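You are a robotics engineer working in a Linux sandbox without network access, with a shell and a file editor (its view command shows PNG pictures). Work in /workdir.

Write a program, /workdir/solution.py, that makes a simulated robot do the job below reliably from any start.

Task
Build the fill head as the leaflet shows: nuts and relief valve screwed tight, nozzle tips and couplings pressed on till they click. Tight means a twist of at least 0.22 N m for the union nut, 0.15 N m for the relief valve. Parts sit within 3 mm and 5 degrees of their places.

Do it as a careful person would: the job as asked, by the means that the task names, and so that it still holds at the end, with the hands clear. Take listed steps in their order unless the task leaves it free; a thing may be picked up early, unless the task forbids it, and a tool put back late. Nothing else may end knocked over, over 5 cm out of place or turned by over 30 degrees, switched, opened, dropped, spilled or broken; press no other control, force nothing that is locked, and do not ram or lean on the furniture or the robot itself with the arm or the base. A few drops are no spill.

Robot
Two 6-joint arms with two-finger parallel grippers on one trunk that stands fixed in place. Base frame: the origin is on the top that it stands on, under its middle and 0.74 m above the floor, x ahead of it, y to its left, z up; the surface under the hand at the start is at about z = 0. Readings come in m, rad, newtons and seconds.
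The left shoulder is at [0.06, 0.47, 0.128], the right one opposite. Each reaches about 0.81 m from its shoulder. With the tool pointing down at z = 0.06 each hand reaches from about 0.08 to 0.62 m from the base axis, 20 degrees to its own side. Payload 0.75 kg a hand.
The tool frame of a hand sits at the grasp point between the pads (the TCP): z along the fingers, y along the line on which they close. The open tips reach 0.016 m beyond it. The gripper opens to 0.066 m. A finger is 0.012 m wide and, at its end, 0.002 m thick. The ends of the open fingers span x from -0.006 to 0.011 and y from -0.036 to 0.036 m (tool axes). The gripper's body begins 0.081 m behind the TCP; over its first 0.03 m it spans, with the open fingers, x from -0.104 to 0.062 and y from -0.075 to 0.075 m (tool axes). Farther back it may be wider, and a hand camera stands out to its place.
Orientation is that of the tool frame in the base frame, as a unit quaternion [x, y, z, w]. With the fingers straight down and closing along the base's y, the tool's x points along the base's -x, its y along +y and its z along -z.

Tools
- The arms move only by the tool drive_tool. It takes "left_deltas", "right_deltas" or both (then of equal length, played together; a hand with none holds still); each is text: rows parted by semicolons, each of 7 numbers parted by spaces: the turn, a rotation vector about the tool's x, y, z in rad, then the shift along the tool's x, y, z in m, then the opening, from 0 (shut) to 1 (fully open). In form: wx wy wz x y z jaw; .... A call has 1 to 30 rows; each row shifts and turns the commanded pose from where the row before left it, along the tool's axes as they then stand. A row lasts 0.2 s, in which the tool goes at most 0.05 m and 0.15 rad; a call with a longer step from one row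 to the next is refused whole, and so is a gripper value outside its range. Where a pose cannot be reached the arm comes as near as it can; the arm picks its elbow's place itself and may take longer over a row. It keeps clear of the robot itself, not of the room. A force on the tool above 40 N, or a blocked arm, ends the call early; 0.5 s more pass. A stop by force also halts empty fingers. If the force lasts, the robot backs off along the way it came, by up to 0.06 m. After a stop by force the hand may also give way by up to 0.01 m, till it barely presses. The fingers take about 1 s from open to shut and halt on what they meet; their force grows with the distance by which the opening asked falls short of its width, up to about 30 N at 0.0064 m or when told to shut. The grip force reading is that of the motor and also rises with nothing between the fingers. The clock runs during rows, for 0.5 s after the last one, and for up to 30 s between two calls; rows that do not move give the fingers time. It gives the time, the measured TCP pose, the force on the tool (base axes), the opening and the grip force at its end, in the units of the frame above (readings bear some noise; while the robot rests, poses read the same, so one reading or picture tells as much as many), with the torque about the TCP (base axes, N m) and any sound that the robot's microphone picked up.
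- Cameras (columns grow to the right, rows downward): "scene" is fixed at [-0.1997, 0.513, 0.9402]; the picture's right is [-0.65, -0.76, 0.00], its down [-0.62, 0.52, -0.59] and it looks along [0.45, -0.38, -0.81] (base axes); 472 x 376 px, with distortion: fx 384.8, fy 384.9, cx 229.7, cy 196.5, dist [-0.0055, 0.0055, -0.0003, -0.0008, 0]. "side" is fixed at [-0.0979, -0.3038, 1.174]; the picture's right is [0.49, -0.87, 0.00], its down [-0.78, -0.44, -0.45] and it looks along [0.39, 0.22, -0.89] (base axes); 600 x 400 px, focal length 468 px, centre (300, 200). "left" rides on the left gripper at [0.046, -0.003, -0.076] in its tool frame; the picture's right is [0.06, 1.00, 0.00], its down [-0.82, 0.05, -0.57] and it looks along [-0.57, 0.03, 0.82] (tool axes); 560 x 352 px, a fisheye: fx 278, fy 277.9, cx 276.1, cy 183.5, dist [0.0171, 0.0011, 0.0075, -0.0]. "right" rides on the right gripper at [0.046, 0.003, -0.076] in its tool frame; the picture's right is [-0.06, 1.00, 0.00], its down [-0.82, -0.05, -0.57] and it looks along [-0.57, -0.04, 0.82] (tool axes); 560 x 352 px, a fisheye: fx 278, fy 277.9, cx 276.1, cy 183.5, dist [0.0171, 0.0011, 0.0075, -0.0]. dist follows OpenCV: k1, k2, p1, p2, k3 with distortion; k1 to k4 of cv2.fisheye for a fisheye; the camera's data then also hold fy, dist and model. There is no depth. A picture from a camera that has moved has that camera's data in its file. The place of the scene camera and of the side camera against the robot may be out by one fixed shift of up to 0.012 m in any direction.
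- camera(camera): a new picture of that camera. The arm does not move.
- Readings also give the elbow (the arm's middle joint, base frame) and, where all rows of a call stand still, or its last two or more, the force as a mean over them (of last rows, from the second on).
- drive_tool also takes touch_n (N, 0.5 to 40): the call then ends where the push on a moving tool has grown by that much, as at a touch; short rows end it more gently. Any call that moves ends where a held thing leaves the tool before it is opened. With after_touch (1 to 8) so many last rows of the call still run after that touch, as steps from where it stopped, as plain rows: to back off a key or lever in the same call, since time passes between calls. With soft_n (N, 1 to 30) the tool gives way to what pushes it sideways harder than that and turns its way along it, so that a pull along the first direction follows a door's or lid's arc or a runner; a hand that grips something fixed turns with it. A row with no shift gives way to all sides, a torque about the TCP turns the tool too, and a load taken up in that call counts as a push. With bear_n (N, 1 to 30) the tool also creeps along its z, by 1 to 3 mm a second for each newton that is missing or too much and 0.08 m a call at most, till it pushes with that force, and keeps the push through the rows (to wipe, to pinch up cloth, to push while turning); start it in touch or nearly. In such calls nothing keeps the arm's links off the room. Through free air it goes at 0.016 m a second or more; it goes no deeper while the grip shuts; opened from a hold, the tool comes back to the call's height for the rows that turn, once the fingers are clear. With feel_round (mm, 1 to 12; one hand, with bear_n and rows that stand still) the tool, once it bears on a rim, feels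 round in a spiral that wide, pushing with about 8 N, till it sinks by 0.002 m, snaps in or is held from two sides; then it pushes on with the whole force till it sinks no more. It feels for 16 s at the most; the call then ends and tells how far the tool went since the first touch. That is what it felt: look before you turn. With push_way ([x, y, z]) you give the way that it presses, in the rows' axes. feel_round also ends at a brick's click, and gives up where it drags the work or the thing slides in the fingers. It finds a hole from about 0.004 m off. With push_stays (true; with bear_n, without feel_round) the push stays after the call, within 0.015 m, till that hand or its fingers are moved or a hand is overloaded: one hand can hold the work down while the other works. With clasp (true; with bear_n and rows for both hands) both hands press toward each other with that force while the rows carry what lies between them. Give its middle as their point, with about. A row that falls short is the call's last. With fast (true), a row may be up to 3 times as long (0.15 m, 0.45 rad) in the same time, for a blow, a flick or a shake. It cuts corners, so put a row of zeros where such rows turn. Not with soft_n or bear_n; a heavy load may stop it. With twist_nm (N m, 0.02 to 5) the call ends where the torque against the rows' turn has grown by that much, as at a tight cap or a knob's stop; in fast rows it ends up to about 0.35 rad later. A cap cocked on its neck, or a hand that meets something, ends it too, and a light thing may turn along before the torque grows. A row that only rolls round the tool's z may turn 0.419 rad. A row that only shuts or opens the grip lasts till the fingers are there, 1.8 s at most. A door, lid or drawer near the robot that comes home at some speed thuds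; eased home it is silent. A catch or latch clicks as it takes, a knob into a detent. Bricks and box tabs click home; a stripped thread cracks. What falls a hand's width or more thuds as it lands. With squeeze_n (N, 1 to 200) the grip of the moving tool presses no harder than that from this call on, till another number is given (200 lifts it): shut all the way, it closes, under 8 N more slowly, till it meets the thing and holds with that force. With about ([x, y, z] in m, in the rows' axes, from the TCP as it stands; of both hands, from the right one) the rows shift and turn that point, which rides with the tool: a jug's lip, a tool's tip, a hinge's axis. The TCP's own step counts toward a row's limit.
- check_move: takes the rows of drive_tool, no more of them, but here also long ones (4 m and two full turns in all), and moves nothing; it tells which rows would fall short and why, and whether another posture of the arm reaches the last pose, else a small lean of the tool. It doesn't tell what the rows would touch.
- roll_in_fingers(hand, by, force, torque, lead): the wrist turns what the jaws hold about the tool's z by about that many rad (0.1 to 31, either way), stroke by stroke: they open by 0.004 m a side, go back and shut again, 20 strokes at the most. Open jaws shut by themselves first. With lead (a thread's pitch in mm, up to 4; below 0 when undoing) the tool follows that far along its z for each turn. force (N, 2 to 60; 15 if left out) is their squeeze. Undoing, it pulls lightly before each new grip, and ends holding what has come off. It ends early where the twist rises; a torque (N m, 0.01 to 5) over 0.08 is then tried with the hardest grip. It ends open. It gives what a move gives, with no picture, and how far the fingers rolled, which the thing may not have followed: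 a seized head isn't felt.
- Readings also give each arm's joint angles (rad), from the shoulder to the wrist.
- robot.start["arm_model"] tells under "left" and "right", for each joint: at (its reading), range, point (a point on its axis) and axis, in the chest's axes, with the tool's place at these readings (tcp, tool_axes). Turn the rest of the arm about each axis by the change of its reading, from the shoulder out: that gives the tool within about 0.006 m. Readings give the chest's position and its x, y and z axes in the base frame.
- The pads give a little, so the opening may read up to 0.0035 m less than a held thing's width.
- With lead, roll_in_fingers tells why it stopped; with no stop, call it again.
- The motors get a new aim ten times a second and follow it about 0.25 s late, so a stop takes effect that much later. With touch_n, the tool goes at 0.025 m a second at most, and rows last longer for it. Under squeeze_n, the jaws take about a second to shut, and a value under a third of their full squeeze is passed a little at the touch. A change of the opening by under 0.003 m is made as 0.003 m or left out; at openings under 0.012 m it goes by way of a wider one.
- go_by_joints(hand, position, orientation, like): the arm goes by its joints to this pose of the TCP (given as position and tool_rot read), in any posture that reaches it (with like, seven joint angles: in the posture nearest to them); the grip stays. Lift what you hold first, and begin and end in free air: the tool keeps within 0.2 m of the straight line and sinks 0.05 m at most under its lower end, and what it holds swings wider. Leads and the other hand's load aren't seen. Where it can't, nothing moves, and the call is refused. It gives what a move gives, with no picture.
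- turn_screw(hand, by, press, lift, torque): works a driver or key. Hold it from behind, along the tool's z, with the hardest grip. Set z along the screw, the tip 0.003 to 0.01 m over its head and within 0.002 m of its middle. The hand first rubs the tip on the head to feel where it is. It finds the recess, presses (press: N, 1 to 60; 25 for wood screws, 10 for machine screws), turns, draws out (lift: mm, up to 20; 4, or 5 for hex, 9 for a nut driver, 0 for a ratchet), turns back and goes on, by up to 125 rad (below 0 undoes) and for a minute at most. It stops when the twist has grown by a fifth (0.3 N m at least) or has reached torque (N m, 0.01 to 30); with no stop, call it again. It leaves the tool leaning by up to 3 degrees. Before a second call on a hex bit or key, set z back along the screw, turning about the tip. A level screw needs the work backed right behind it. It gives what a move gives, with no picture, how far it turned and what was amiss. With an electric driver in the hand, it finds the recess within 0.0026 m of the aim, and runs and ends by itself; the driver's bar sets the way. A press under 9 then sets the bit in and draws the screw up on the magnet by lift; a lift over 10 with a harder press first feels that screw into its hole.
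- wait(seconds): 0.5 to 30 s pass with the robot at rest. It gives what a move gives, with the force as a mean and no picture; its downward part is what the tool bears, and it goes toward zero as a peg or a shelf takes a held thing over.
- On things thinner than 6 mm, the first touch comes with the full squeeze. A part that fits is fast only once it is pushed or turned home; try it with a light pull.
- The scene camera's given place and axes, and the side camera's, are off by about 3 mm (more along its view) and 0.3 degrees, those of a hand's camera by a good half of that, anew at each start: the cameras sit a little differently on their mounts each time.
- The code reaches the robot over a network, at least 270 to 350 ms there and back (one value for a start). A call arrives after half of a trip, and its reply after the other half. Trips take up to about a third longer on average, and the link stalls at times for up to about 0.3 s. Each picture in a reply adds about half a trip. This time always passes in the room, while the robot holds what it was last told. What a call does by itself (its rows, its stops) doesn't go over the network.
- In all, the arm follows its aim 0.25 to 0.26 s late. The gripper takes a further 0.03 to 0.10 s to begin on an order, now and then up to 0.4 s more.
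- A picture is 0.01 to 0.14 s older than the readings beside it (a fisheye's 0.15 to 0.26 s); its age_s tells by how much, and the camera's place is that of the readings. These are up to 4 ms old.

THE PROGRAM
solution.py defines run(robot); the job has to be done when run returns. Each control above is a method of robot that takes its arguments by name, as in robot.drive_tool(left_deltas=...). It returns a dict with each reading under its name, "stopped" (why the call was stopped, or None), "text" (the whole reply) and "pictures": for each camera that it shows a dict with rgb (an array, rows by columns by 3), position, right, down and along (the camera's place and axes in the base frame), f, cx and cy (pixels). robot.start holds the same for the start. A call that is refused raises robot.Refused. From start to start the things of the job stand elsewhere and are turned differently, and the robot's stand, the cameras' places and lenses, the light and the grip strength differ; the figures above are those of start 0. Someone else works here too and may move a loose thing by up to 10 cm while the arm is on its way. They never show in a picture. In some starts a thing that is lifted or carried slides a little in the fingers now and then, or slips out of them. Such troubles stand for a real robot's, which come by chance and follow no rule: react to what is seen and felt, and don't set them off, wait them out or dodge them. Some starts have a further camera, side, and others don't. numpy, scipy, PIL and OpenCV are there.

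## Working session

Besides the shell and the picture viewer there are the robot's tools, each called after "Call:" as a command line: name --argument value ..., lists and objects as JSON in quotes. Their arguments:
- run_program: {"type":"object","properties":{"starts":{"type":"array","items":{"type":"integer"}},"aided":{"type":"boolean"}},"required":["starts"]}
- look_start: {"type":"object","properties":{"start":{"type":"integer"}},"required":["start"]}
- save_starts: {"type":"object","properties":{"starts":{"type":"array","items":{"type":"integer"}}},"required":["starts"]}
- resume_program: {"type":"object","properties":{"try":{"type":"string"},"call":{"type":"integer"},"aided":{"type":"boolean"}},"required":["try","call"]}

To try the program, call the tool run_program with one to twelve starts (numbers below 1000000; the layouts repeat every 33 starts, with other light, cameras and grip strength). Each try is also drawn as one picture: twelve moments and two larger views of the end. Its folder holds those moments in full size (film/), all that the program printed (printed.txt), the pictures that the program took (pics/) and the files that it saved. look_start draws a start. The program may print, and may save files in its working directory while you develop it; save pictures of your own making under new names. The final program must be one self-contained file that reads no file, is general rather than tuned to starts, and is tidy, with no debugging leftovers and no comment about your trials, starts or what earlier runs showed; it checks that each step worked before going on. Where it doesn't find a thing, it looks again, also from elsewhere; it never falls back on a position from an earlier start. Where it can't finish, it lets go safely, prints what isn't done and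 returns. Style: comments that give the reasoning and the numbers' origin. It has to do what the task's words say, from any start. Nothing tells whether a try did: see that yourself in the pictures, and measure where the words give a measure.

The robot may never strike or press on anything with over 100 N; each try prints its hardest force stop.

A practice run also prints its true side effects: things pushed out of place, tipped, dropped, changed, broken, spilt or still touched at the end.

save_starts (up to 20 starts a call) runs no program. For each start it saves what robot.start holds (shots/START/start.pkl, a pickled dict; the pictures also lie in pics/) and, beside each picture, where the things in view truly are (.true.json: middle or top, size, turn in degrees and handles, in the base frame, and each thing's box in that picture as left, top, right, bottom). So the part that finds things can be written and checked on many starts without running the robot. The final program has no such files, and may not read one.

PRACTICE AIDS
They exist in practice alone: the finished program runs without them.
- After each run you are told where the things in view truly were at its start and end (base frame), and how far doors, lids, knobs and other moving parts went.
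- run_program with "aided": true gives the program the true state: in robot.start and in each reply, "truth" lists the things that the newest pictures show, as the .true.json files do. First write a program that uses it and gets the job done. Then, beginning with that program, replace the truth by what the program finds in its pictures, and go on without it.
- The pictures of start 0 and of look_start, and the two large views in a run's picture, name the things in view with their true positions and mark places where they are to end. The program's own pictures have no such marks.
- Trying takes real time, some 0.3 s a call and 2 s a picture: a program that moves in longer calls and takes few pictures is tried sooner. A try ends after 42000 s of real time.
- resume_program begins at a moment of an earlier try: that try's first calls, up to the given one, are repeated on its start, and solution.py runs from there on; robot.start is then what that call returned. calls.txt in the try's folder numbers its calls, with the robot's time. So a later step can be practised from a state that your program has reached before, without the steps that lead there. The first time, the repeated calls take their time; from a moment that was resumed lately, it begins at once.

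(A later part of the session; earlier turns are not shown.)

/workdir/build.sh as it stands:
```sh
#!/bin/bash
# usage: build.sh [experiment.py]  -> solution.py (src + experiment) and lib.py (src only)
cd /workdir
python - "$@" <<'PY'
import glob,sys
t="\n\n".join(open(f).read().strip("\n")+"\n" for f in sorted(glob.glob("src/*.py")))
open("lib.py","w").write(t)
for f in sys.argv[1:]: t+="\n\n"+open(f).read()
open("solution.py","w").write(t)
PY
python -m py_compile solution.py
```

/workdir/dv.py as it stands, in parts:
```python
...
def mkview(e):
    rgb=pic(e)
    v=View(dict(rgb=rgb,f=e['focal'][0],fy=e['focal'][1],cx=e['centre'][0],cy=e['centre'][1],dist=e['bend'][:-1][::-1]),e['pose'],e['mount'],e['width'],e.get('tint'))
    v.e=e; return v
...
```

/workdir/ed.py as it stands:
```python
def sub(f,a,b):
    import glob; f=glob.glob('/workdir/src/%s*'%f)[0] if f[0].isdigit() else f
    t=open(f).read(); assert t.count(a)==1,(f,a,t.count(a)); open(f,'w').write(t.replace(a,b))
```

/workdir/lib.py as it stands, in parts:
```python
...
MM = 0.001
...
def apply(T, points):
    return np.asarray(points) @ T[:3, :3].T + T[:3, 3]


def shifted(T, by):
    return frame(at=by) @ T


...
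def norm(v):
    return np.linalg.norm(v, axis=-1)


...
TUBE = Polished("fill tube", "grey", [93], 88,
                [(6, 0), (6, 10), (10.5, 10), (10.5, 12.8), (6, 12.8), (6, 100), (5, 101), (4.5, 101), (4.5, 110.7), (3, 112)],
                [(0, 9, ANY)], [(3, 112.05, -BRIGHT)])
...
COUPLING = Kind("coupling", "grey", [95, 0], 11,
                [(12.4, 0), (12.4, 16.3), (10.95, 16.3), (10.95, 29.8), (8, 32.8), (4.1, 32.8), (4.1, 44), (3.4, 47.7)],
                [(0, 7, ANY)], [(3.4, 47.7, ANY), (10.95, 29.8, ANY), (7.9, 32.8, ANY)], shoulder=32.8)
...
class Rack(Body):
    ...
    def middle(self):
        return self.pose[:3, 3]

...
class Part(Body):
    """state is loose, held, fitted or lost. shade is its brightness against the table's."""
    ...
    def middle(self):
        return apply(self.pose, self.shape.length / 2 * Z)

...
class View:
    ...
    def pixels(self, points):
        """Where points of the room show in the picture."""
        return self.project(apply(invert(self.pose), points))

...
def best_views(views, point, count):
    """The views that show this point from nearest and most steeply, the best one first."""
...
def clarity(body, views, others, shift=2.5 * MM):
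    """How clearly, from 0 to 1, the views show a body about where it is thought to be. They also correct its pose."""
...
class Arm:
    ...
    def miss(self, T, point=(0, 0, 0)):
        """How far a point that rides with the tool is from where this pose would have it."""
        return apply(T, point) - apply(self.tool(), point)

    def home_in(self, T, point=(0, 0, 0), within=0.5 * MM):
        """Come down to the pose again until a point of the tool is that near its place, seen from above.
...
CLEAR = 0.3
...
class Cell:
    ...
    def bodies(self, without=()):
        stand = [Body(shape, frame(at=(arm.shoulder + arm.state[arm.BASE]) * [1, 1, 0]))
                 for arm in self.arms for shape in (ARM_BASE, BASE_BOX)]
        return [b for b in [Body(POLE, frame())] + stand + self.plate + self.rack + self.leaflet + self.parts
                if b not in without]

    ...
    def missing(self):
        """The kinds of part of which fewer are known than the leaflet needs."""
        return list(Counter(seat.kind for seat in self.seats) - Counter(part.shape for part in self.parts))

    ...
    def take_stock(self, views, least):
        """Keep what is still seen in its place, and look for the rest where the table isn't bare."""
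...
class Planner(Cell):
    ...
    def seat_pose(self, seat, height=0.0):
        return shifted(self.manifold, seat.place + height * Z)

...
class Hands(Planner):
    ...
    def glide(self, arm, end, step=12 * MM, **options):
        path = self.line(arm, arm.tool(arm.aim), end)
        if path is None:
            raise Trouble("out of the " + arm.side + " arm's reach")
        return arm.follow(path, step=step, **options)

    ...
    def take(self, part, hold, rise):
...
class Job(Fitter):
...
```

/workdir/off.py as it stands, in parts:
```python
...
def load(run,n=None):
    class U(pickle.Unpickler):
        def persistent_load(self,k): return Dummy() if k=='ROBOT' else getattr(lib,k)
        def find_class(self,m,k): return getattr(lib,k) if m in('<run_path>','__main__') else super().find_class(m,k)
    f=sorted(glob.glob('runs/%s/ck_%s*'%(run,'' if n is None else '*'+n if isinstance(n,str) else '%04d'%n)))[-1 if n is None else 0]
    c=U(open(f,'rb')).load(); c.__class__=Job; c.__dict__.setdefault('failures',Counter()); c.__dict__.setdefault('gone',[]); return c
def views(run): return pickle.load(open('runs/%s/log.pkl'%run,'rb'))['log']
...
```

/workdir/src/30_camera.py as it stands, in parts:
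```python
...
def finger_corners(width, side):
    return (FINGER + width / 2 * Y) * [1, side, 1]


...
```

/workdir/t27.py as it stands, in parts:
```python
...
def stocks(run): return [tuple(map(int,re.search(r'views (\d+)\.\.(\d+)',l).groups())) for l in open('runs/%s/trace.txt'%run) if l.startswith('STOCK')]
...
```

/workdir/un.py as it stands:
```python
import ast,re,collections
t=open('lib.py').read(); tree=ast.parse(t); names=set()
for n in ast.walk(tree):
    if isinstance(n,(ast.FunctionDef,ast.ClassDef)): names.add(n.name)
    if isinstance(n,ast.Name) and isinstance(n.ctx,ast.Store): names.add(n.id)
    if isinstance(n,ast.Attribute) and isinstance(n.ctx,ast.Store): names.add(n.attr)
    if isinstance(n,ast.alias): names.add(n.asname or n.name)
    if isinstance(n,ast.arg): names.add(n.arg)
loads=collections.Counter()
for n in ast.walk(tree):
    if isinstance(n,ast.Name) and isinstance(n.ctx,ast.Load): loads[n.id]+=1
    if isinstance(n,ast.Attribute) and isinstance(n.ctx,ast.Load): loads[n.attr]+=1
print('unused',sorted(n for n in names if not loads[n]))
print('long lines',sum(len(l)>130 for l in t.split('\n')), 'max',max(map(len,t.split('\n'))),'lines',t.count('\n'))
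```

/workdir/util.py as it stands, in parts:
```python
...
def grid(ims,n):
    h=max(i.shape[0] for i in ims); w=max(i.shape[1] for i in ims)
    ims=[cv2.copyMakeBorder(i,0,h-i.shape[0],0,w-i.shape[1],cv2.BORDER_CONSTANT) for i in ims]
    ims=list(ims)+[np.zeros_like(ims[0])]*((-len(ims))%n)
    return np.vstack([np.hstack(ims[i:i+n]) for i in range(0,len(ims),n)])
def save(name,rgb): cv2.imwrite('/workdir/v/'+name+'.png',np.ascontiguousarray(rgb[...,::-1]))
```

View /workdir/runs/051_start64/film.png

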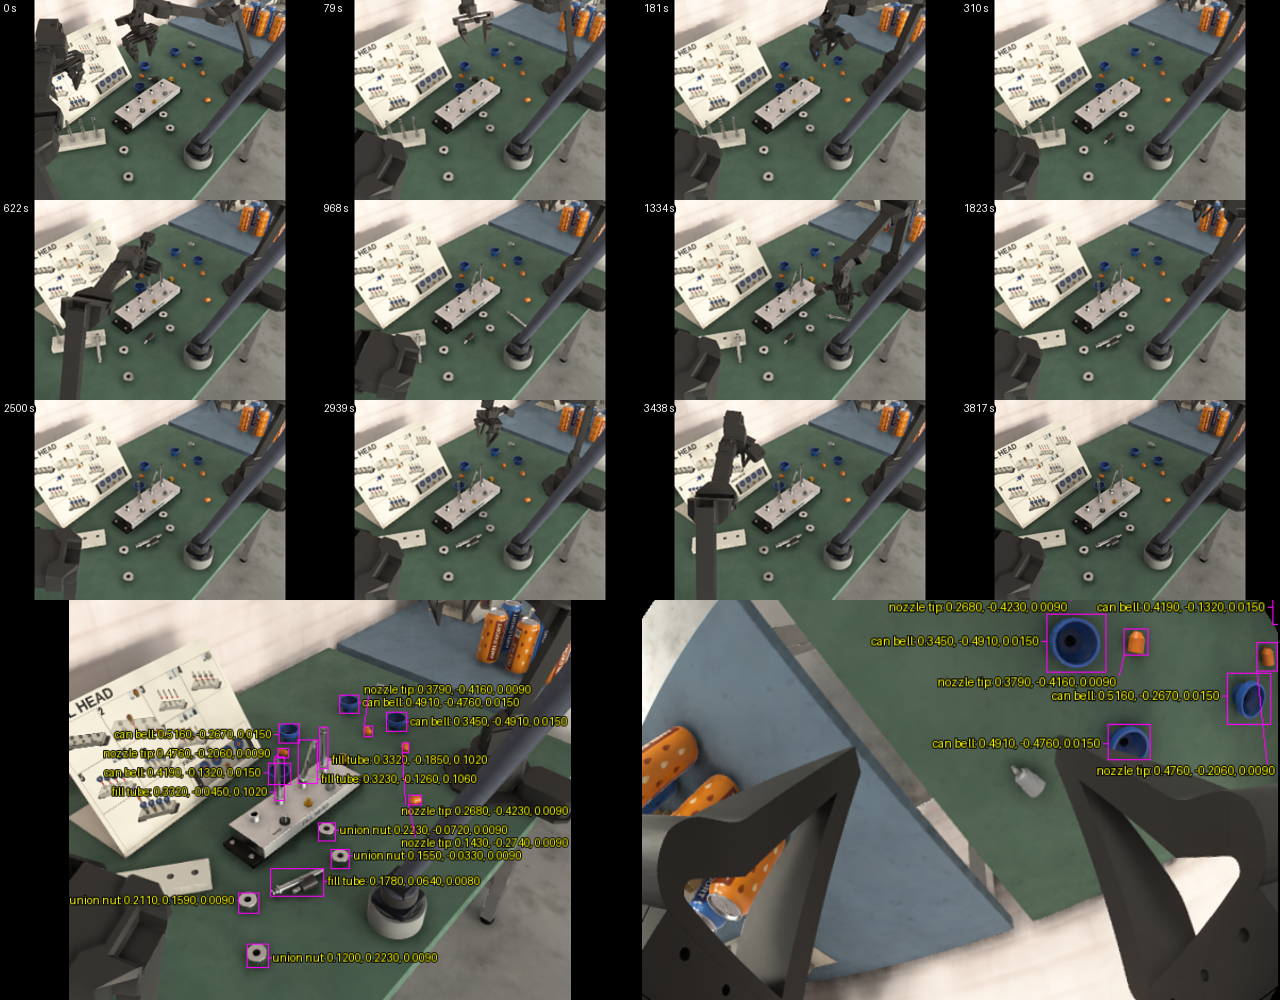

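```bash
cd /workdir; cat src/35_plan.py; cat off.py t58.py
```

```text
# --------------------------------------------------------------------------
# Finding things: the pictures are laid over each other in a plan of the table.
# --------------------------------------------------------------------------

class Plan:
    """The table from above, at the height of the parts' middles, averaged over the views."""

    STEP, HEIGHT = 2 * MM, 14 * MM

    def __init__(self, views, known, low=(-0.08, -0.74), high=(0.72, 0.64)):
        self.low = np.array(low)
        x, y = np.meshgrid(*(np.arange(a, b, self.STEP) for a, b in zip(low, high)), indexing="ij")
        self.points = np.stack([x, y, 0 * x + self.HEIGHT], -1)
        total = np.zeros(x.shape + (5,))
        for view in views:
            hidden = view.cover([piece for body in known for piece in body.pieces()])
            uv = view.pixels(self.points)
            # Views from straight above have the least parallax.
            weight = unit(view.pose[:3, 3] - self.points)[..., 2] ** 6 * view.shows(uv, view.free > hidden)
            layers = np.dstack([view.rgb, view.foreign(), np.ones(hidden.shape)]).astype(np.float32)
            total += weight[..., None] * np.dstack([sample(layers[..., :4], uv), np.ones(x.shape)])
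        self.seen = total[..., 4] > 0.03
        mean = total / (total[..., 4:] + 1e-6)
        self.rgb, foreign = mean[..., :3], mean[..., 3]
        # Glare pales the table; what is not table stands out from that.
        glare = cv2.medianBlur(np.uint8(255 * np.minimum(foreign, 0.6) * self.seen), 51) / 255
        self.taken = self.seen & (foreign > 0.55 + 0.4 * glare)

    def cells(self, points):
        return np.clip(np.round((points[..., :2] - self.low) / self.STEP), 0, np.array(self.seen.shape) - 1).astype(np.int32)

    def relief(self, bodies):
        """The height of the highest of these bodies over each cell."""
        heights = np.zeros(self.seen.shape, np.float32)
        for piece in sorted((piece for body in bodies for piece in body.pieces()), key=lambda piece: piece[:, 2].max()):
            cv2.fillConvexPoly(heights, cv2.convexHull(self.cells(piece[:, :2])[:, ::-1].copy()), float(piece[:, 2].max()))
        return heights

    def blobs(self, least):
        """The masks of the things in the plan, less their parts that are narrower than least."""
        holes, _ = label(~self.taken)
        solid = self.taken | (np.bincount(holes.ravel())[holes] * self.STEP ** 2 < 900 * MM ** 2)
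        disc = cv2.getStructuringElement(cv2.MORPH_ELLIPSE, (round(least / self.STEP) | 1,) * 2)
        labels, count = label(cv2.morphologyEx(np.uint8(solid), cv2.MORPH_OPEN, disc, borderValue=0))
        return [blob for k in range(count) if (blob := labels == k + 1).sum() * self.STEP ** 2 > 130 * MM ** 2]

    def strike(self, pose, length, width):
        """Leave a rectangle out of the further search."""
        inside = (abs(apply(invert(pose), self.points)[..., :2]) < np.array([length, width]) / 2 + self.STEP).all(-1)
        self.seen[inside] = self.taken[inside] = False

    def rectangle(self, blob):
        """The pose (x along its length) and the sides of the least rectangle round a blob."""
        corners = cv2.boxPoints(cv2.minAreaRect(np.float32(self.points[blob][:, :2])))
        short, long = sorted(corners[[1, 3]] - corners[0], key=norm)
        return frame(rot_z(heading(long)), np.r_[corners.mean(0), 0]), norm(long), norm(short)

    def hue(self, blob):
        """The name of a blob's colour, judged against the table round it."""
        table = np.median(self.rgb[binary_dilation(blob, iterations=12) & self.seen & ~self.taken], 0)
        colour = np.median(self.rgb[binary_erosion(blob)], 0)
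        red, _, blue = np.log((colour + 8) / (colour[1] + 8)) - np.log((table + 8) / (table[1] + 8)) - [0.23, 0, 0.13]
        return "blue" if blue - red > 0.45 else "grey" if red - blue < 0.45 else "brass" if red < -0.55 * blue else "orange"

    def apart(self, blob):
        """Whether bare table is seen round most of a blob."""
        ring = binary_dilation(np.pad(blob, 4), iterations=4) & ~binary_dilation(np.pad(blob, 4))
        return np.pad(self.seen & ~self.taken, 4)[ring].mean() > 0.4

    def guesses(self, blob, kind):
        """The resting poses of this kind of part, with how well each one's outline matches the blob."""
        points = self.points[blob][:, :2]
        centre = points.mean(0)
        cells = tuple(np.clip(np.round((points - centre) / self.STEP).astype(int) + 40, 0, 80).T)
        for rest, yaw in kind.attitudes(24):
            template, offset = silhouette(kind, rest, yaw)
            shared = template[cells].sum()
            yield shared / (template.sum() + len(points) - shared), kind.resting(rest, yaw, centre - offset)


@lru_cache(None)
def silhouette(kind, rest, yaw):
    """A part from above in the plan's cells, centred, and its centre's offset from the part's middle."""
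    def draw(middle):
        fine = np.zeros((324, 324), np.float32)
        for piece in Body(kind, kind.resting(rest, yaw, middle)).pieces():
            cv2.fillConvexPoly(fine, cv2.convexHull(np.int32(np.round(piece[:, 1::-1] * 4 / Plan.STEP + 161.5))), 1)
        return fine
    offset = (np.argwhere(draw(np.zeros(2))).mean(0) - 161.5) * Plan.STEP / 4
    return cv2.resize(draw(-offset), (81, 81), interpolation=cv2.INTER_AREA), offset


def best_views(views, point, count):
    """The views that show this point from nearest and most steeply, the best one first."""
    def worth(view):
        sight = view.pose[:3, 3] - point
        ring = circle_edge(point, 20 * MM, ANY, 8)[:, :3]
        return view.shows(view.pixels(ring)).mean() ** 3 * unit(sight)[2] ** 2 / norm(sight)
    return sorted(views, key=worth, reverse=True)[:count]


def clarity(body, views, others, shift=2.5 * MM):
    """How clearly, from 0 to 1, the views show a body about where it is thought to be. They also correct its pose."""
    middle, covariance, found, expected = body.middle(), body.doubt(shift), 0, 0
    near = [other for other in others if other is not body and other.distance(middle[None])[0] < 0.12]
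    for view in best_views(views, middle, 5):
        # Away from the manifold, a picture's own pose is out by a millimetre or so.
        fit = Fit(view, invert(view.pose) @ body.pose, covariance + spread(*[3e-3] * 3, *[1 * MM] * 3),
                  unhidden(body.edges, body.pose, near))
        found, expected = found + fit.quality * fit.count, expected + fit.count
        if fit.matched >= 10 and fit.share > 0.5:
            twist, covariance = fit.correct(covariance)
            body.pose = body.pose @ from_twist(twist)
    return found / (expected + 20)


def shade_of(part, views):
    """A part's brightness against the rest of the picture, which is mostly table."""
    axis = apply(part.pose, np.linspace(0.1, 0.6, 6)[:, None] * part.shape.length * Z)
    return np.median([sample(view.rgb, view.pixels(axis)).mean(1) / np.median(view.rgb[view.free > 0].mean(1))
                      for view in best_views(views, part.middle(), 5)])


def identify(plan, blob, kinds, views, others):
    """The parts of these kinds, in resting poses, that a blob may be; each with its clarity."""
    hue = plan.hue(blob)
    guesses = sorted(((match, kind, pose) for kind in kinds if kind.hue == hue for match, pose in plan.guesses(blob, kind)),
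                     key=lambda guess: -guess[0])
    parts, matches = [], []
    for match, kind, pose in guesses:
        if match < max(0.4, guesses[0][0] - 0.15) or len(parts) == 5:
            break
        if not any(kind is other.shape and pose[:3, 2] @ other.pose[:3, 2] > 0.92 for other in parts):
            parts.append(Part(kind, pose))
            matches.append(match)
    # A black part's edges are faint on the dark table, but its blob tells: a true one matches by 0.8, a shadow by 0.5.
    return [(clarity(part, views, others) + 0.6 * max(match - 0.6, 0), part) for match, part in zip(matches, parts)]


@lru_cache(None)
def sketches(kind, lying):
    """48 of a part's edge samples, counted from its middle, for eyes in its x-z plane every 15 degrees from its axis."""
    middle = kind.length / 2 * Z
    found = [kind.sketch(middle + 0.3 * rot_y(angle) @ Z, lying) for angle in np.linspace(0.02, np.pi - 0.02, 13)]
    return np.float32([moved_edges(frame(at=-middle), edges[np.linspace(0, len(edges) - 1, 48).astype(int)]) for edges in found])


Lead = namedtuple("Lead", "score part rest draws")


class Rummage:
    """The search for a part that has fallen against or onto other things, so that it has no blob of its own.

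    Thousands of poses in which it could rest are judged by their edges; the best are varied and judged again.
    """

    def __init__(self, plan, views, known, flat):
        self.plan, self.views, self.known, self.flat = plan, views, known, flat
        self.relief, self.rng = plan.relief(known), np.random.default_rng(0)
        self.remains = [self.unexplained(view) for view in views]
        labels, _ = label(binary_erosion(plan.taken & ~binary_dilation(self.relief > 0, iterations=3)))
        # What is larger than a heap of parts, or runs out of the plan, is the floor beyond the table.
        small = np.bincount(labels.ravel()) * plan.STEP ** 2 < 0.006
        small[np.r_[labels[1], labels[-2], labels[:, 1], labels[:, -2]]] = False
        spots = binary_dilation(small[labels], iterations=5) | binary_dilation(plan.relief(flat) > 0, iterations=12)
        spots = plan.points[spots & (self.relief < 0.1)]
        tiles = np.floor(spots[:, :2] / 0.08)
        self.tiles = [spots[(tiles == tile).all(1)] for tile in np.unique(tiles, axis=0)]

    def unexplained(self, view):
        """The view, less the pixels that show a known thing or the outline of one of the flat ones."""
        mask = view.cover([piece for body in self.known if body not in self.flat for piece in body.pieces()])
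        for body in self.flat:
            mask |= cv2.morphologyEx(view.cover(body.pieces()), cv2.MORPH_GRADIENT, np.ones((3, 3), np.uint8))
        rest = copy(view)
        rest.free = view.without(view.free, mask, 3)
        return rest

    def settle(self, kind, rest, draws, steps):
        """The middles and axes of parts, drawn as (x, y, yaw), that have sunk as low as the relief lets them."""
        tipping = 7 * kind.length * np.linspace(-1, 1, steps) if np.sin(rest) > 0.1 else np.zeros(1)
        sine, cosine = np.sin(rest + tipping)[:, None], np.cos(rest + tipping)[:, None]
        radius, height = (kind.rings - [0, kind.length / 2]).T
        way = np.c_[np.cos(draws[:, 2]), np.sin(draws[:, 2])]
        cells = self.plan.cells(draws[:, None, None, :2] + way[:, None, None] * (height * sine + radius * cosine)[..., None])
        levels = (self.relief[cells[..., 0], cells[..., 1]] - height * cosine + radius * sine).max(2)
        lowest = levels.argmin(1)
        return np.c_[draws[:, :2], levels.min(1)], np.c_[way * sine[lowest], cosine[lowest]]

    @staticmethod
    def glance(view, edges, middles, axes, blur):
        """How strongly a blurred picture shows the edges of each of these poses."""
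        sight = unit(view.pose[:3, 3] - middles)
        across = unit(np.cross(axes, sight))
        turns = np.float32(np.stack([np.cross(across, axes), across, axes], 1))
        edges = edges[np.round(np.arccos((sight * axes).sum(1).clip(-1, 1)) * 12 / np.pi).astype(int)]
        inner, outer = (view.pixels((edges[..., :3] + side * blur * MM * edges[..., 6:9]) @ turns + middles[:, None])
                        for side in (-1, 1))
        image = cv2.GaussianBlur(view.rgb, (0, 0), 0.7 * blur)
        step = Fit.strength(sample(image, inner) - sample(image, outer), edges[..., 9:])
        return np.where(view.shows(outer), np.tanh(step / 20), 0.15).mean(1)

    def improve(self, kind, rest, draws, place, blurs):
        """Judge poses by the best views of a place, and vary the better ones, once for each blur."""
        views, edges = best_views(self.remains, place, 3), sketches(kind, bool(np.sin(rest) > 0.1))
        for blur in blurs:
            middles, axes = self.settle(kind, rest, draws, int(45 / blur) | 1)
            score = np.mean([self.glance(view, edges, middles, axes, blur) for view in views], 0)
            best = np.argsort(-score)[:20]
            draws = np.repeat(draws[best], 30, 0) + self.rng.normal(0, blur * MM, (600, 3)) * [0.7, 0.7, 1.5 / kind.length]
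            # A long part's flanks fit wherever it is along them, and either way round.
            draws[1::2, :2] += np.repeat(axes[best, :2], 15, 0) * self.rng.normal(0, 0.04 * blur * kind.length, (300, 1))
            draws[::3, 2] += np.pi
        middle, axis = middles[best[0]], axes[best[0]]
        return Lead(score[best[0]], Part(kind, along(axis, middle - axis * kind.length / 2)), rest, draws)

    def find(self, kind):
        """The likeliest parts of this kind, each with its clarity."""
        leads = []
        for spots, rest in product(self.tiles, kind.rests):
            count = 100 + len(spots) * (1 + int(50 * kind.length) * (np.sin(rest) > 0.1))
            draws = np.c_[self.rng.choice(spots, count)[:, :2], self.rng.uniform(-np.pi, np.pi, count)]
            leads.append(self.improve(kind, rest, draws, spots.mean(0), (3, 2)))
        leads = [self.improve(kind, lead.rest, lead.draws, lead.part.middle(), (3, 2, 1.3, 1))
                 for lead in sorted(leads, key=lambda lead: -lead.score)[:16]]
        # The best of so many poses looks fair by chance, so it has to be clearer than a part with a blob of its own.
        return [((lead.score + clarity(lead.part, self.views, self.known)) / 2 - 0.1, lead.part)
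                for lead in sorted(leads, key=lambda lead: -lead.score)[:8]]


# offline: restore a checkpoint without a robot
from dv import *
import lib,glob
class Dummy: n=0
ASKS=[]
def _allows(self,path): ASKS.append(1); return min(map(self.berth,path))>0.004
Arm.allows=_allows
def load(run,n=None):
    class U(pickle.Unpickler):
        def persistent_load(self,k): return Dummy() if k=='ROBOT' else getattr(lib,k)
        def find_class(self,m,k): return getattr(lib,k) if m in('<run_path>','__main__') else super().find_class(m,k)
    f=sorted(glob.glob('runs/%s/ck_%s*'%(run,'' if n is None else '*'+n if isinstance(n,str) else '%04d'%n)))[-1 if n is None else 0]
    c=U(open(f,'rb')).load(); c.__class__=Job; c.__dict__.setdefault('failures',Counter()); c.__dict__.setdefault('gone',[]); return c
def views(run): return pickle.load(open('runs/%s/log.pkl'%run,'rb'))['log']
def lean_of(h): return '%d' % round(np.degrees(h.style.lean)) + ('/%d/%.1f' % (np.degrees(h.style.skew), h.style.share) if h.style.share else '')
def sh(c,st):
    t=time.time(); o=[]
    for arm in c.arms:
        o.append(arm.side[0]+': '+' '.join('%s(%.1f,az%d)'%(lean_of(h),h.cost,np.degrees(heading(h.tool[:3,2]+1e-3*-h.tool[:3,0]))) for l in sorted(STYLES) if (h:=st.hold(arm,l))))
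    print('   ',*o,'%.1fs'%(time.time()-t))
def ws(way): return 'NONE' if not way else ' > '.join('%s%s(%.1f+%.1f)%s'%(l.take.arm.side[0],lean_of(l.take),l.take.cost,l.give.cost,'' if l is way[-1] else '@'+(l.goal.seat.name[-1] if l.goal.seat else '%.2f,%.2f'%tuple(l.goal.pose[:2,3]))) for l in way)
def dry(c,show=lambda w:True):
    for seat in c.seats:
        if seat.done: continue
        t=time.time(); cand=c.candidates(seat); note=''
        if not cand: print('  ',seat.name,'no candidate'); continue
        for k in range(3):
            p,w=next(((p,w) for p in cand if (w:=c.way(p,seat))),(cand[0],None))
            if w: break
            try: b,leg=c.next_leg(seat)
            except Trouble: break
            note+=' CLEAR %s %s %s;'%(b.shape.name,np.round(b.middle()*1e3),ws([leg])); b.pose=leg.goal.pose
        if not w or note or show(w): print('  ',seat.name,note,np.round(p.middle()*1e3),ws(w),'%.1fs'%(time.time()-t))
        p.pose,p.state,seat.part=c.seat_pose(seat),'fitted',p
from t27 import *
run='050_start54'; L=views(run)
for k in map(int,sys.argv[1:]):
    c=load(run,586); a,b=stocks(run)[k]
    c.parts=[p for p in c.parts if p.state!='lost' and p is not c.seats[4].part]; c.seats[4].part=None
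    V=[mkview(L[i]) for i in range(a,b+1)]; known=c.bodies(c.leaflet); plan=Plan(V,known); t=time.time()
    found=Rummage(plan,V,c.bodies(),c.plate[:2]+c.rack).find(TUBE)
    tube=Part(TUBE,c.seat_pose(c.seats[4]))
    print(k,len(V),'%.0fs'%(time.time()-t),'port %.2f'%clarity(tube,V,known,1*MM),*['%.2f %s az%.0f'%(v,ps(p)[4:],np.degrees(heading(p.pose[:3,2]))) for v,p in sorted(found,key=lambda e:-e[0])[:4]],flush=True)
```

```bash
cd /workdir; cat > t63.py <<'E'
from t27 import *
run='051_start64'; L=views(run); print(stocks(run)[:6]); 
import glob; print(sorted(f.split('/')[-1] for f in glob.glob('runs/%s/ck*'%run)))
c=load(run,855)
print([(p.shape.name,np.round(p.middle()*1e3)) for p in c.parts if p.shape is COUPLING])
for a,b in stocks(run)[1:5]:
    V=[mkview(L[i]) for i in range(a,b+1)]
    print(a,b,['%.2f'%clarity(Part(TUBE,c.seat_pose(s)),V,c.plate,1*MM) for s in c.seats[1:5]])
a,b=stocks(run)[5]; V=[mkview(L[i]) for i in range(a,b+1)]
ims=[]
for v in best_views(V,np.array([0.178,0.064,0.008]),4):
    uv=v.pixels(np.array([[0.178,0.064,0.008]]))[0].astype(int); im=v.rgb.astype(np.uint8)
    im=np.pad(im,((80,80),(80,80),(0,0)))[uv[1]:uv[1]+160,uv[0]:uv[0]+160]; ims.append(cv2.resize(im,None,fx=2.5,fy=2.5,interpolation=cv2.INTER_CUBIC))
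util.save('m',util.grid(ims,4))
E
PYTHONPATH=. python t63.py
```

```text
Traceback (most recent call last):
  File "/workdir/t63.py", line 1, in <module>
    from t27 import *
  File "/workdir/t27.py", line 2, in <module>
    from off import *
  File "/workdir/off.py", line 2, in <module>
    from dv import *
  File "/workdir/dv.py", line 1, in <module>
    from lib import *
  File "/workdir/lib.py", line 20, in <module>
    import cv2
ModuleNotFoundError: No module named 'cv2'
```

View /workdir/v/m.png

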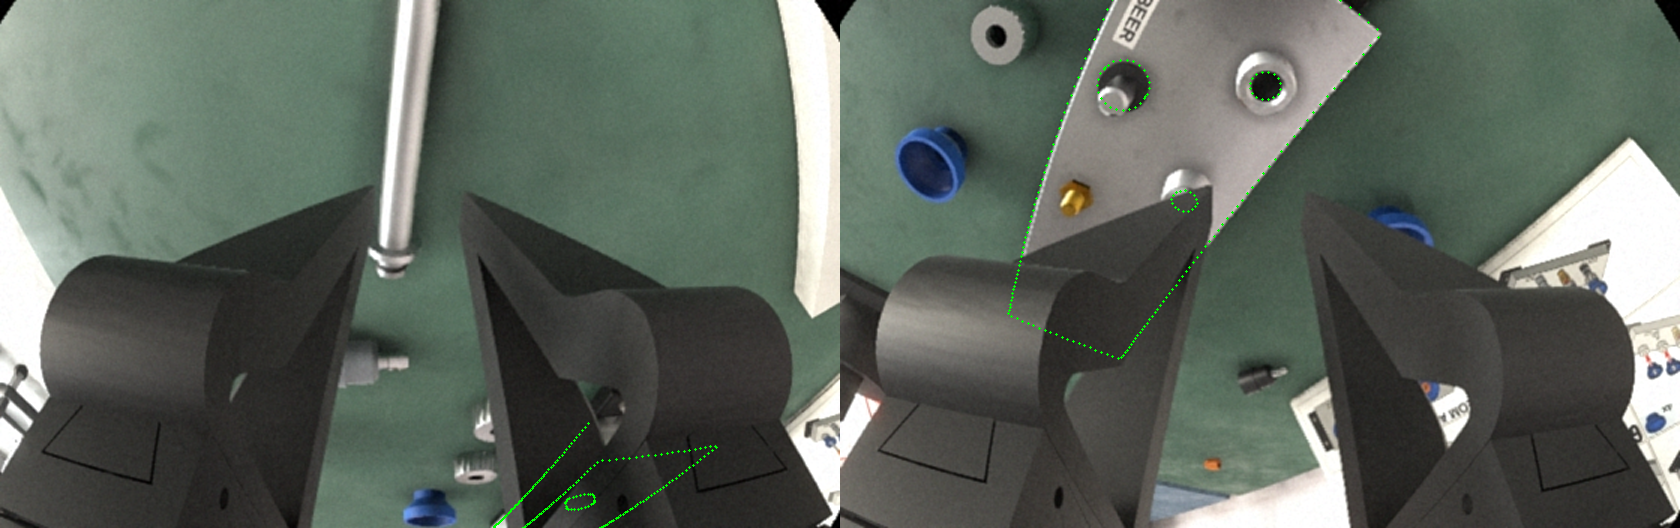

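```bash
cd /workdir; python t63.py
```

```text
[(14, 48), (55, 90), (101, 136), (145, 180), (184, 219), (237, 272)]
['ck_0105_survey.pkl', 'ck_0133_trouble.pkl', 'ck_0248_fill_tube_4.pkl', 'ck_0263_trouble.pkl', 'ck_0356_fill_tube_3.pkl', 'ck_0373_trouble.pkl', 'ck_0465_trouble.pkl', 'ck_0585_fill_tube_2.pkl', 'ck_0624_trouble.pkl', 'ck_0855_trouble.pkl', 'ck_1077_trouble.pkl', 'ck_1299_trouble.pkl']
[('coupling', array([ 467., -607.,   13.])), ('coupling', array([182.,  59.,  11.]))]
55 90 ['0.30', '0.25', '0.23', '0.26']
101 136 ['0.67', '0.26', '0.22', '0.27']
145 180 ['0.70', '0.31', '0.23', '0.26']
184 219 ['0.70', '0.31', '0.22', '0.24']
```

View /workdir/v/m.png

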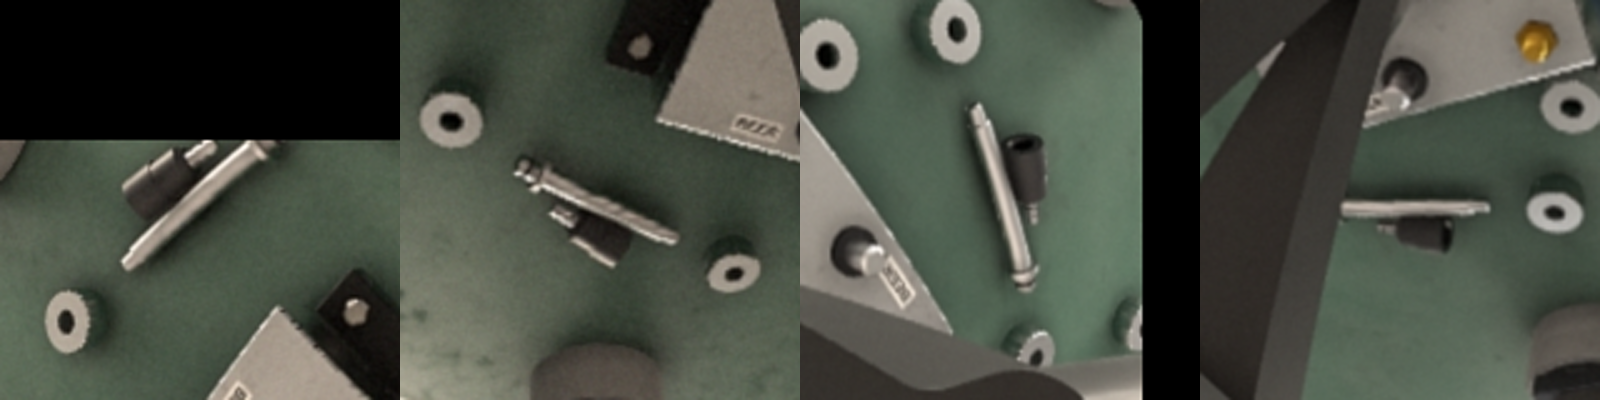

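```bash
cd /workdir; cat t27.py; cat > t63.py <<'E'
from t27 import *
run='051_start64'; L=views(run)
c=load(run,624)
print([(p.shape.name,p.state,np.round(p.middle()*1e3)) for p in c.parts if p.shape is COUPLING])
c.parts=[p for p in c.parts if p.state!='lost']
a,b=stocks(run)[5]; V=[mkview(L[i]) for i in range(a,b+1)]
for p in c.parts:
    if p.state=='loose':
        q=copy(p); print(p.shape.name,'%.2f'%clarity(q,V,[b for b in c.bodies() if b is not p],1.5*MM),np.round(q.middle()*1e3),end='; ')
_admit=Job.admit
def admit(self,found,views,least):
    print('\nadmit',['%s %.2f %s'%(p.shape.name,v,np.round(p.middle()*1e3)) for v,p in sorted(found,key=lambda e:-e[0])[:7]]); _admit(self,found,views,least)
Job.admit=admit
c.take_stock(V,0.44)
print(c.missing())
E
python t63.py
```

```text
# first-stage stock on recorded surveys: clarities of accepted and rejected
from off import *
import re
def stocks(run): return [tuple(map(int,re.search(r'views (\d+)\.\.(\d+)',l).groups())) for l in open('runs/%s/trace.txt'%run) if l.startswith('STOCK')]
def tilt(p): return np.degrees(np.arccos(p.pose[2,2].clip(-1,1)))
def ps(p): return '%s(%d,%d,%d t%d)'%(p.shape.name.split()[-1],*(p.middle()*1e3),tilt(p))
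if __name__=='__main__':
  for run in sys.argv[1:]:
    c=load(run,'survey'); ref=c.parts; c.parts=[]; c.rack=[]; L=views(run); a,b=stocks(run)[0]
    V=[mkview(L[i]) for i in range(a,b+1)]; rec=[]; _c=lib.clarity
    def cl(body,*a,**k): v=_c(body,*a,**k); rec.append((v,body)); return v
    lib.clarity=cl; _i=lib.identify
    def idn(*a):
        r=_i(*a); rec[-len(r) or len(rec):]=r; return r
    lib.identify=idn; t=time.time(); c.take_stock(V,.44); lib.clarity=_c; lib.identify=_i
    val={id(b):v for v,b in rec}; out=[]
    for k in KINDS: out.append(k.name.split()[-1]+' '+'/'.join('%.2f'%v for v in sorted(val[id(p)] for p in c.parts if p.shape is k)[:2]))
    bad=[ps(p) for p in c.parts if not any(q.shape is p.shape and norm(q.middle()-p.middle())<.004 and q.pose[:3,2]@p.pose[:3,2]>.98 for q in ref)]
    def wrong(p): return isinstance(p,Part) and not any(q.shape is p.shape and norm(q.middle()-p.middle())<.012 and q.pose[:3,2]@p.pose[:3,2]>.8 for q in ref)
    def margin(v,p): return min([val[id(q)]-v for q in c.parts if norm(q.middle()-p.middle())<.02],default=9)
    w=[(v,p) for v,p in rec if wrong(p)]
    print(run,'%.0fs'%(time.time()-t),'rack %.2f'%val[id(c.rack[0])],*out,'sh',*['%.2f'%p.shade for p in c.parts if p.shape is COUPLING],'miss',[k.name for k in c.missing()],bad,'| margin',*['%.2f %s'%(margin(v,p),ps(p)) for v,p in sorted(w,key=lambda e:margin(*e))[:1]],'| stray',*['%.2f %s'%(v,ps(p)) for v,p in sorted(w,key=lambda e:-e[0]) if margin(v,p)==9][:1],flush=True)
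[('coupling', 'loose', array([ 466., -607.,   14.])), ('coupling', 'loose', array([181.,  62.,  11.]))]
can bell 0.89 [ 343. -487.   14.]; union nut 0.87 [119. 224.   8.]; union nut 0.85 [153. -32.   8.]; union nut 0.83 [210. 160.   9.]; union nut 0.81 [222. -70.   9.]; can bell 0.85 [ 489. -474.   16.]; can bell 0.89 [ 514. -265.   15.]; can bell 0.84 [ 417. -131.   15.]; coupling 0.75 [ 467. -607.   14.]; nozzle tip 0.78 [ 377. -414.   10.]; nozzle tip 0.77 [ 266. -420.   11.]; nozzle tip 0.77 [ 474. -204.    9.]; nozzle tip 0.70 [ 141. -273.    9.]; relief valve 0.66 [ 345. -274.   10.]; coupling 0.31 [182.  59.  11.]; 
admit ['fill tube 0.42 [-73.  75.   8.]', 'fill tube 0.42 [-73.  80.   8.]', 'fill tube 0.31 [-72. 374.   8.]', 'fill tube 0.28 [-73. 379.   8.]', 'fill tube 0.18 [325. 186.  66.]', 'fill tube 0.18 [403. 296.  66.]', 'fill tube 0.17 [330.  26. 103.]']

admit ['fill tube 0.42 [-73.  75.   8.]', 'fill tube 0.42 [-73.  80.   8.]', 'fill tube 0.34 [175.  64.   8.]', 'fill tube 0.31 [-72. 374.   8.]', 'fill tube 0.28 [-73. 379.   8.]', 'fill tube 0.27 [ 257. -192.   27.]', 'fill tube 0.27 [315.  64.  45.]']
[<lib.Polished object at 0x7f28cc064ec0>]
```

```bash
cd /workdir; cat > e20.py <<'E'
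from ed import sub
sub('50','''or part.state == "loose" and clarity(part, views, self.bodies(), 1.5 * MM) > CLEAR]''','''or part.state == "loose" and clarity(part, views, self.bodies(), 1.5 * MM) > least]''')
sub('60','''        self.glide(arm, shifted(tool, 4 * MM * Z))
        arm.home_in(shifted(tool, 4 * MM * Z), within=0.8 * MM)
        self.glide(arm, tool, free=False)
''','''        # Fingertips that bear on the table would jam as they shut: they stay over it, and ease off if they touch.
        tool = shifted(tool, max(1.5 * MM - apply(tool, finger_corners(0, 1))[:, 2].min(), 0) * Z)
        self.glide(arm, shifted(tool, 4 * MM * Z))
        arm.home_in(shifted(tool, 4 * MM * Z), within=0.8 * MM)
        free = min(arm.thrust, 6)
        self.glide(arm, tool, free=False)
        if arm.thrust > free + 10:
            tool = shifted(tool, -arm.miss(tool)[2] * Z)
            self.glide(arm, tool, free=False)
''')
sub('40','''            if q is None or above is None or norm(self.miss(T, point) * [1, 1, 0.25]) < allowed:
                return
''','''            if q is None or above is None or self.thrust > 18 or norm(self.miss(T, point) * [1, 1, 0.25]) < allowed:
                return
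''')
sub('40','''        Arrivals still scatter, so a little more is allowed with each try.
''','''        Arrivals still scatter, so a little more is allowed with each try. A hand that bears on something stays.
''')
E
python e20.py; ./build.sh x_dev.py; python t63.py | tail -4; cat src/65_fitting.py; grep -n "def finger_corners" -A12 src/30_camera.py
```

```text
admit ['fill tube 0.42 [-73.  75.   8.]', 'coupling 0.42 [ 268. -422.   24.]', 'fill tube 0.42 [-73.  80.   8.]', 'coupling 0.41 [ 378. -415.   24.]', 'coupling 0.38 [ 144. -276.   11.]', 'coupling 0.38 [ 470. -204.   12.]', 'coupling 0.37 [ 480. -205.   12.]']

admit ['fill tube 0.55 [175.  64.   8.]', 'fill tube 0.55 [175.  64.   8.]', 'fill tube 0.54 [175.  64.   8.]', 'coupling 0.54 [158.  67.  11.]', 'coupling 0.53 [158.  67.  11.]', 'coupling 0.52 [159.  67.  11.]', 'coupling 0.52 [159.  67.  11.]']
[]
# --------------------------------------------------------------------------
# Screwing and pressing.
# --------------------------------------------------------------------------

# Spins about a seat: a stroke goes from first to last, and at entry the hand comes and goes.
Swing = namedtuple("Swing", "arm grip first last entry opening")


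class Fitter(Hands):
    def turned(self, seat, grip, spin, height):
        """The tool's pose with this grip on a seat's part, at this spin and this height over the seat."""
        return self.seat_pose(seat, height) @ frame(rot_z(spin)) @ invert(grip)

    def swing(self, seat):
        """The longest clockwise stroke that a hand can make round a seat at ease.

        The palm would meet a tube's top, so a nut is gripped aslant, and the next tubes end the stroke.
        """
        kind, space, swings = seat.kind, Space(self.bodies([seat.part])), []
        opening, spins = kind.girth + 8 * MM, np.radians(np.arange(0, 720, 3))
        for arm, lean in product(self.arms, [0] if kind is VALVE else np.radians([-52, -45, -37, -30, 45, 52])):
            # Straight over a part and on the tool's own axis, the roll joint alone turns it.
            grip = shifted(grip_for(kind, Style(lean))[0], -PAD * X * (lean == 0))

            def clear(spin, height):
                q = arm.joints_for(self.turned(seat, grip, spin, height), False)
                return q is not None and strain(q) < 2 and space.gaps(arm, q, opening).min() > 3.5 * MM

            free = np.tile([clear(spin, 0) and clear(spin, seat.rest) for spin in spins[:len(spins) // 2]], 2)
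            labels, count = label(free)
            for run in (spins[labels == k + 1] for k in range(count)):
                inside_out = sorted(run, key=lambda spin: abs(spin - run.mean()))
                entry = next((spin for spin in inside_out
                              if all(clear(spin, h) for h in np.linspace(0, seat.entry + 10 * MM, 5))), None)
                if entry is not None:
                    worst = max(strain(arm.joints_for(self.turned(seat, grip, spin, 0), False)) for spin in run)
                    swings.append((np.ptp(run) / (1 + worst), Swing(arm, grip, run[-1], run[0], entry, opening)))
        if not swings:
            raise Trouble("no hand can turn the " + seat.name)
        return max(swings, key=lambda each: each[0])[1]

    def stroke(self, seat, swing, end, height, shut, row=0.13, **options):
        """Swing the hand round the seat to this spin, gripping or open, by this angle a row. Gives the angle."""
        arm, middle = swing.arm, (swing.first + swing.last) / 2

        def spin():
            return middle + wrap(heading((arm.tool(arm.aim) @ swing.grip)[:3, 0]) - middle)

        start = spin()
        path = [arm.joints_for(self.turned(seat, swing.grip, each, height))
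                for each in np.linspace(start, end, 2 + int(abs(end - start) / row))[1:]]
        arm.jaw = 0 if shut else swing.opening / FULL_OPENING
        arm.follow([q for q in path if q is not None], free=not shut, squeeze_n=FULL_SQUEEZE, **options)
        return start - spin()

    def screw(self, seat):
        """Turn the part stroke by stroke until it is down on its seat and resists with its twist and more."""
        swing = self.swing(seat)
        arm, height = swing.arm, seat.rest
        self.open_to(arm, swing.opening)
        self.go_to(arm, self.turned(seat, swing.grip, swing.entry, seat.entry + 10 * MM))
        for level in (height + 15 * MM, height):
            self.sight_manifold(arm)
            self.glide(arm, self.turned(seat, swing.grip, swing.entry, level))
        turned, seen_at, met, tight = 0, -np.inf, False, False
        try:
            while not tight:
                self.stroke(seat, swing, swing.first, height, False)
                if turned - seen_at > 2 or met:
                    height, seen_at = np.clip(self.gauge(arm, seat), 0, seat.rest), turned
                # Both threads take three turns and a bit; five leave room for slipping.
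                if turned > 5 * 2 * np.pi:
                    raise Trouble("the " + seat.name + " doesn't get tight")
                arm.home_in(self.turned(seat, swing.grip, swing.first, height), PAD, 1.5 * MM)
                # After a stop at speed the hand swings back and may loosen the part, so the last strokes creep.
                # They fit in one call, since each call counts the twist from its own start.
                end, row = (max(swing.last, swing.first - 0.65), 0.025) if met else (swing.last, 0.13)
                angle = self.stroke(seat, swing, end, height - 1 * MM, True, row, twist_nm=seat.twist + 0.04)
                resisted = "torque" in (arm.reply["stopped"] or "")
                # A tight part stops such a stroke at once.
                turned, met, tight = turned + angle, met or resisted, met and resisted and angle < 0.4
            # The stop is only good to about 0.1 N m. For a margin the stroke goes on till the pads slip, at about 0.5 N m.
            self.stroke(seat, swing, end, height - 1 * MM, True, 0.05)
        finally:
            self.stroke(seat, swing, swing.entry, height, False)
        self.back_out(arm)

    def push(self, arm, seat, home, point):
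        """Press down with a point of the tool, harder and harder, till the part has clicked and is home.

        home is the tool's pose with the part seated. The joints are sent ahead by what they will
        give, so the push stays straight; it ends at the robot's own stop of 40 N.
        """
        enough, start, aside = 24 if seat.clicked else 42, arm.miss(home, point), np.zeros(3)
        for force in range(6, 43, 3):
            # What the hand has drifted sideways all the same is steered against.
            miss = arm.miss(home, point)
            height, aside = -miss[2], np.clip(aside + 0.6 * (miss - start) * [1, 1, 0], -6 * MM, 6 * MM)
            q = arm.joints_for(shifted(home, aside + (height - 1 * MM) * Z))
            if arm.clicked:     # the click comes up to 3 mm short of home
                enough = min(enough, max(force + 3, 24))
            if force > enough or q is None or height < -3 * MM:
                break
            # A joint's friction acts against the load while the part sticks, and against the way down once it moves.
            give, down = arm.yielding(q, point), arm.joints_for(shifted(home, aside + (height - 2 * MM) * Z))
            arm.aim, arm.direction = q, (np.sign(give) + np.sign(give if down is None else down - q)) / 2
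            if not arm.follow([q], free=False, load=force * give):
                break
        self.glide(arm, shifted(home, -arm.miss(home, point)[2] * Z), free=False)
        seat.clicked |= arm.clicked

    def best_hold(self, seat, rise, lean_cost=0):
        """The best hold on a seat's part from which the hand can rise this far; another one next time."""
        station = self.seat_station(seat, Space(self.bodies([seat.part])), rise)
        holds = [hold for how in product(self.arms, STYLES) if (hold := station.hold(*how))]
        if not holds:
            raise Trouble("no hand can get at the " + seat.name)
        hold = min(holds, key=lambda hold: hold.cost + lean_cost * abs(hold.style.lean))
        self.failures[seat.kind, hold.arm, hold.style] += 0.2
        return hold

    def press(self, seat):
        """Press a part home with the fingertips on its shoulder, where they can't slide off it."""
        kind, tips = seat.kind, PAD + 6 * MM * Z
        hold = self.best_hold(seat, seat.rest + kind.length - kind.waist + 24 * MM, 10)
        arm, home = hold.arm, shifted(hold.tool, self.seat_pose(seat, kind.shoulder)[:3, 3] - apply(hold.tool, tips))
        near = shifted(home, (seat.rest + kind.length - kind.shoulder + 3 * MM) * Z)
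        self.open_to(arm, 12 * MM)
        self.go_to(arm, shifted(near, 15 * MM * Z))
        for _ in range(2):
            self.sight_manifold(arm)
            self.glide(arm, near)
        arm.home_in(near, tips)
        arm.clicked = False
        self.glide(arm, shifted(home, seat.rest * Z), step=7 * MM, free=False)
        self.push(arm, seat, home, tips)
        self.back_out(arm)
        if seat.clicked:
            seat.part.pose = self.seat_pose(seat)
        if not self.inspect(seat):
            raise Trouble("the " + seat.name + " has come off")

    def perched(self, seat, view):
        """A list of the part, if any, that this picture shows stuck on top of what it should go on."""
        covariance, fits = spread(0.15, 0.15, 0.01, 1.5 * MM, 1.5 * MM, 3 * MM), []
        # It hangs on the very top or on the shoulder below a tube's spigot.
        for depth, tilt, azimuth in product((2 * MM, 12 * MM), (0.25, 0.55), np.arange(6) * np.pi / 3):
            pose = self.seat_pose(seat, max(seat.entry - depth, seat.rest)) @ frame(rot_z(azimuth) @ rot_y(tilt))
            fits.append(Fit(view, invert(view.pose) @ pose, covariance, seat.kind.edges))
        best = max(fits, key=lambda fit: fit.quality)
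        pose = view.pose @ best.pose
        askew = pose[2, 2] < np.cos(0.15) or (pose - self.seat_pose(seat, seat.rest))[2, 3] > 20 * MM
        return [Part(seat.kind, pose)] if askew and best.matched >= 20 and best.quality > 0.55 else []

    def inspect(self, seat):
        """Whether a look from close by shows a part on this seat."""
        rise = seat.entry + 30 * MM
        hold = self.best_hold(seat, rise)
        seat.part = seat.part or Part(seat.kind, self.seat_pose(seat, seat.rest), "fitted")
        self.open_to(hold.arm, hold.opening)
        self.go_to(hold.arm, shifted(hold.tool, rise * Z))
        view = self.sight_manifold(hold.arm)
        self.glide(hold.arm, shifted(hold.tool, 10 * MM * Z))
        try:
            self.gauge(hold.arm, seat)
        except Trouble:
            seat.part.state, seat.part = "lost", None
            self.parts += self.perched(seat, view) if seat.kind is not TUBE else []
        self.back_out(hold.arm)
        if seat.part and seat.part not in self.parts:
            self.parts.append(seat.part)
        return seat.part is not None
13:def finger_corners(width, side):
14-    return (FINGER + width / 2 * Y) * [1, side, 1]
15-
16-
17-def finger_edges(width):
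18-    """The edges near the fingers' ends that the hand camera sees against the room."""
19-    found = []
20-    for side in (1, -1):
21-        far_tip, near_tip, inner, outer = finger_corners(width, side)[:4]
22-        found += [line_edge(far_tip, (far_tip + inner) / 2, -side * Y, DARK, 2 * MM),
23-                  line_edge(far_tip, near_tip, -side * Y, DARK, 1.5 * MM),
24-                  line_edge(near_tip, 0.3 * near_tip + 0.7 * outer, Z, DARK, 2.5 * MM)]
25-    return np.vstack(found)
```

```bash
cd /workdir; cat > e21.py <<'E'
from ed import sub
sub('40','''self.thrust > 18 or ''','')
sub('40',''' A hand that bears on something stays.''','')
E
python e21.py; ./build.sh x_dev.py; python un.py
```

```text
unused ['_']
long lines 0 max 129 lines 2308
```

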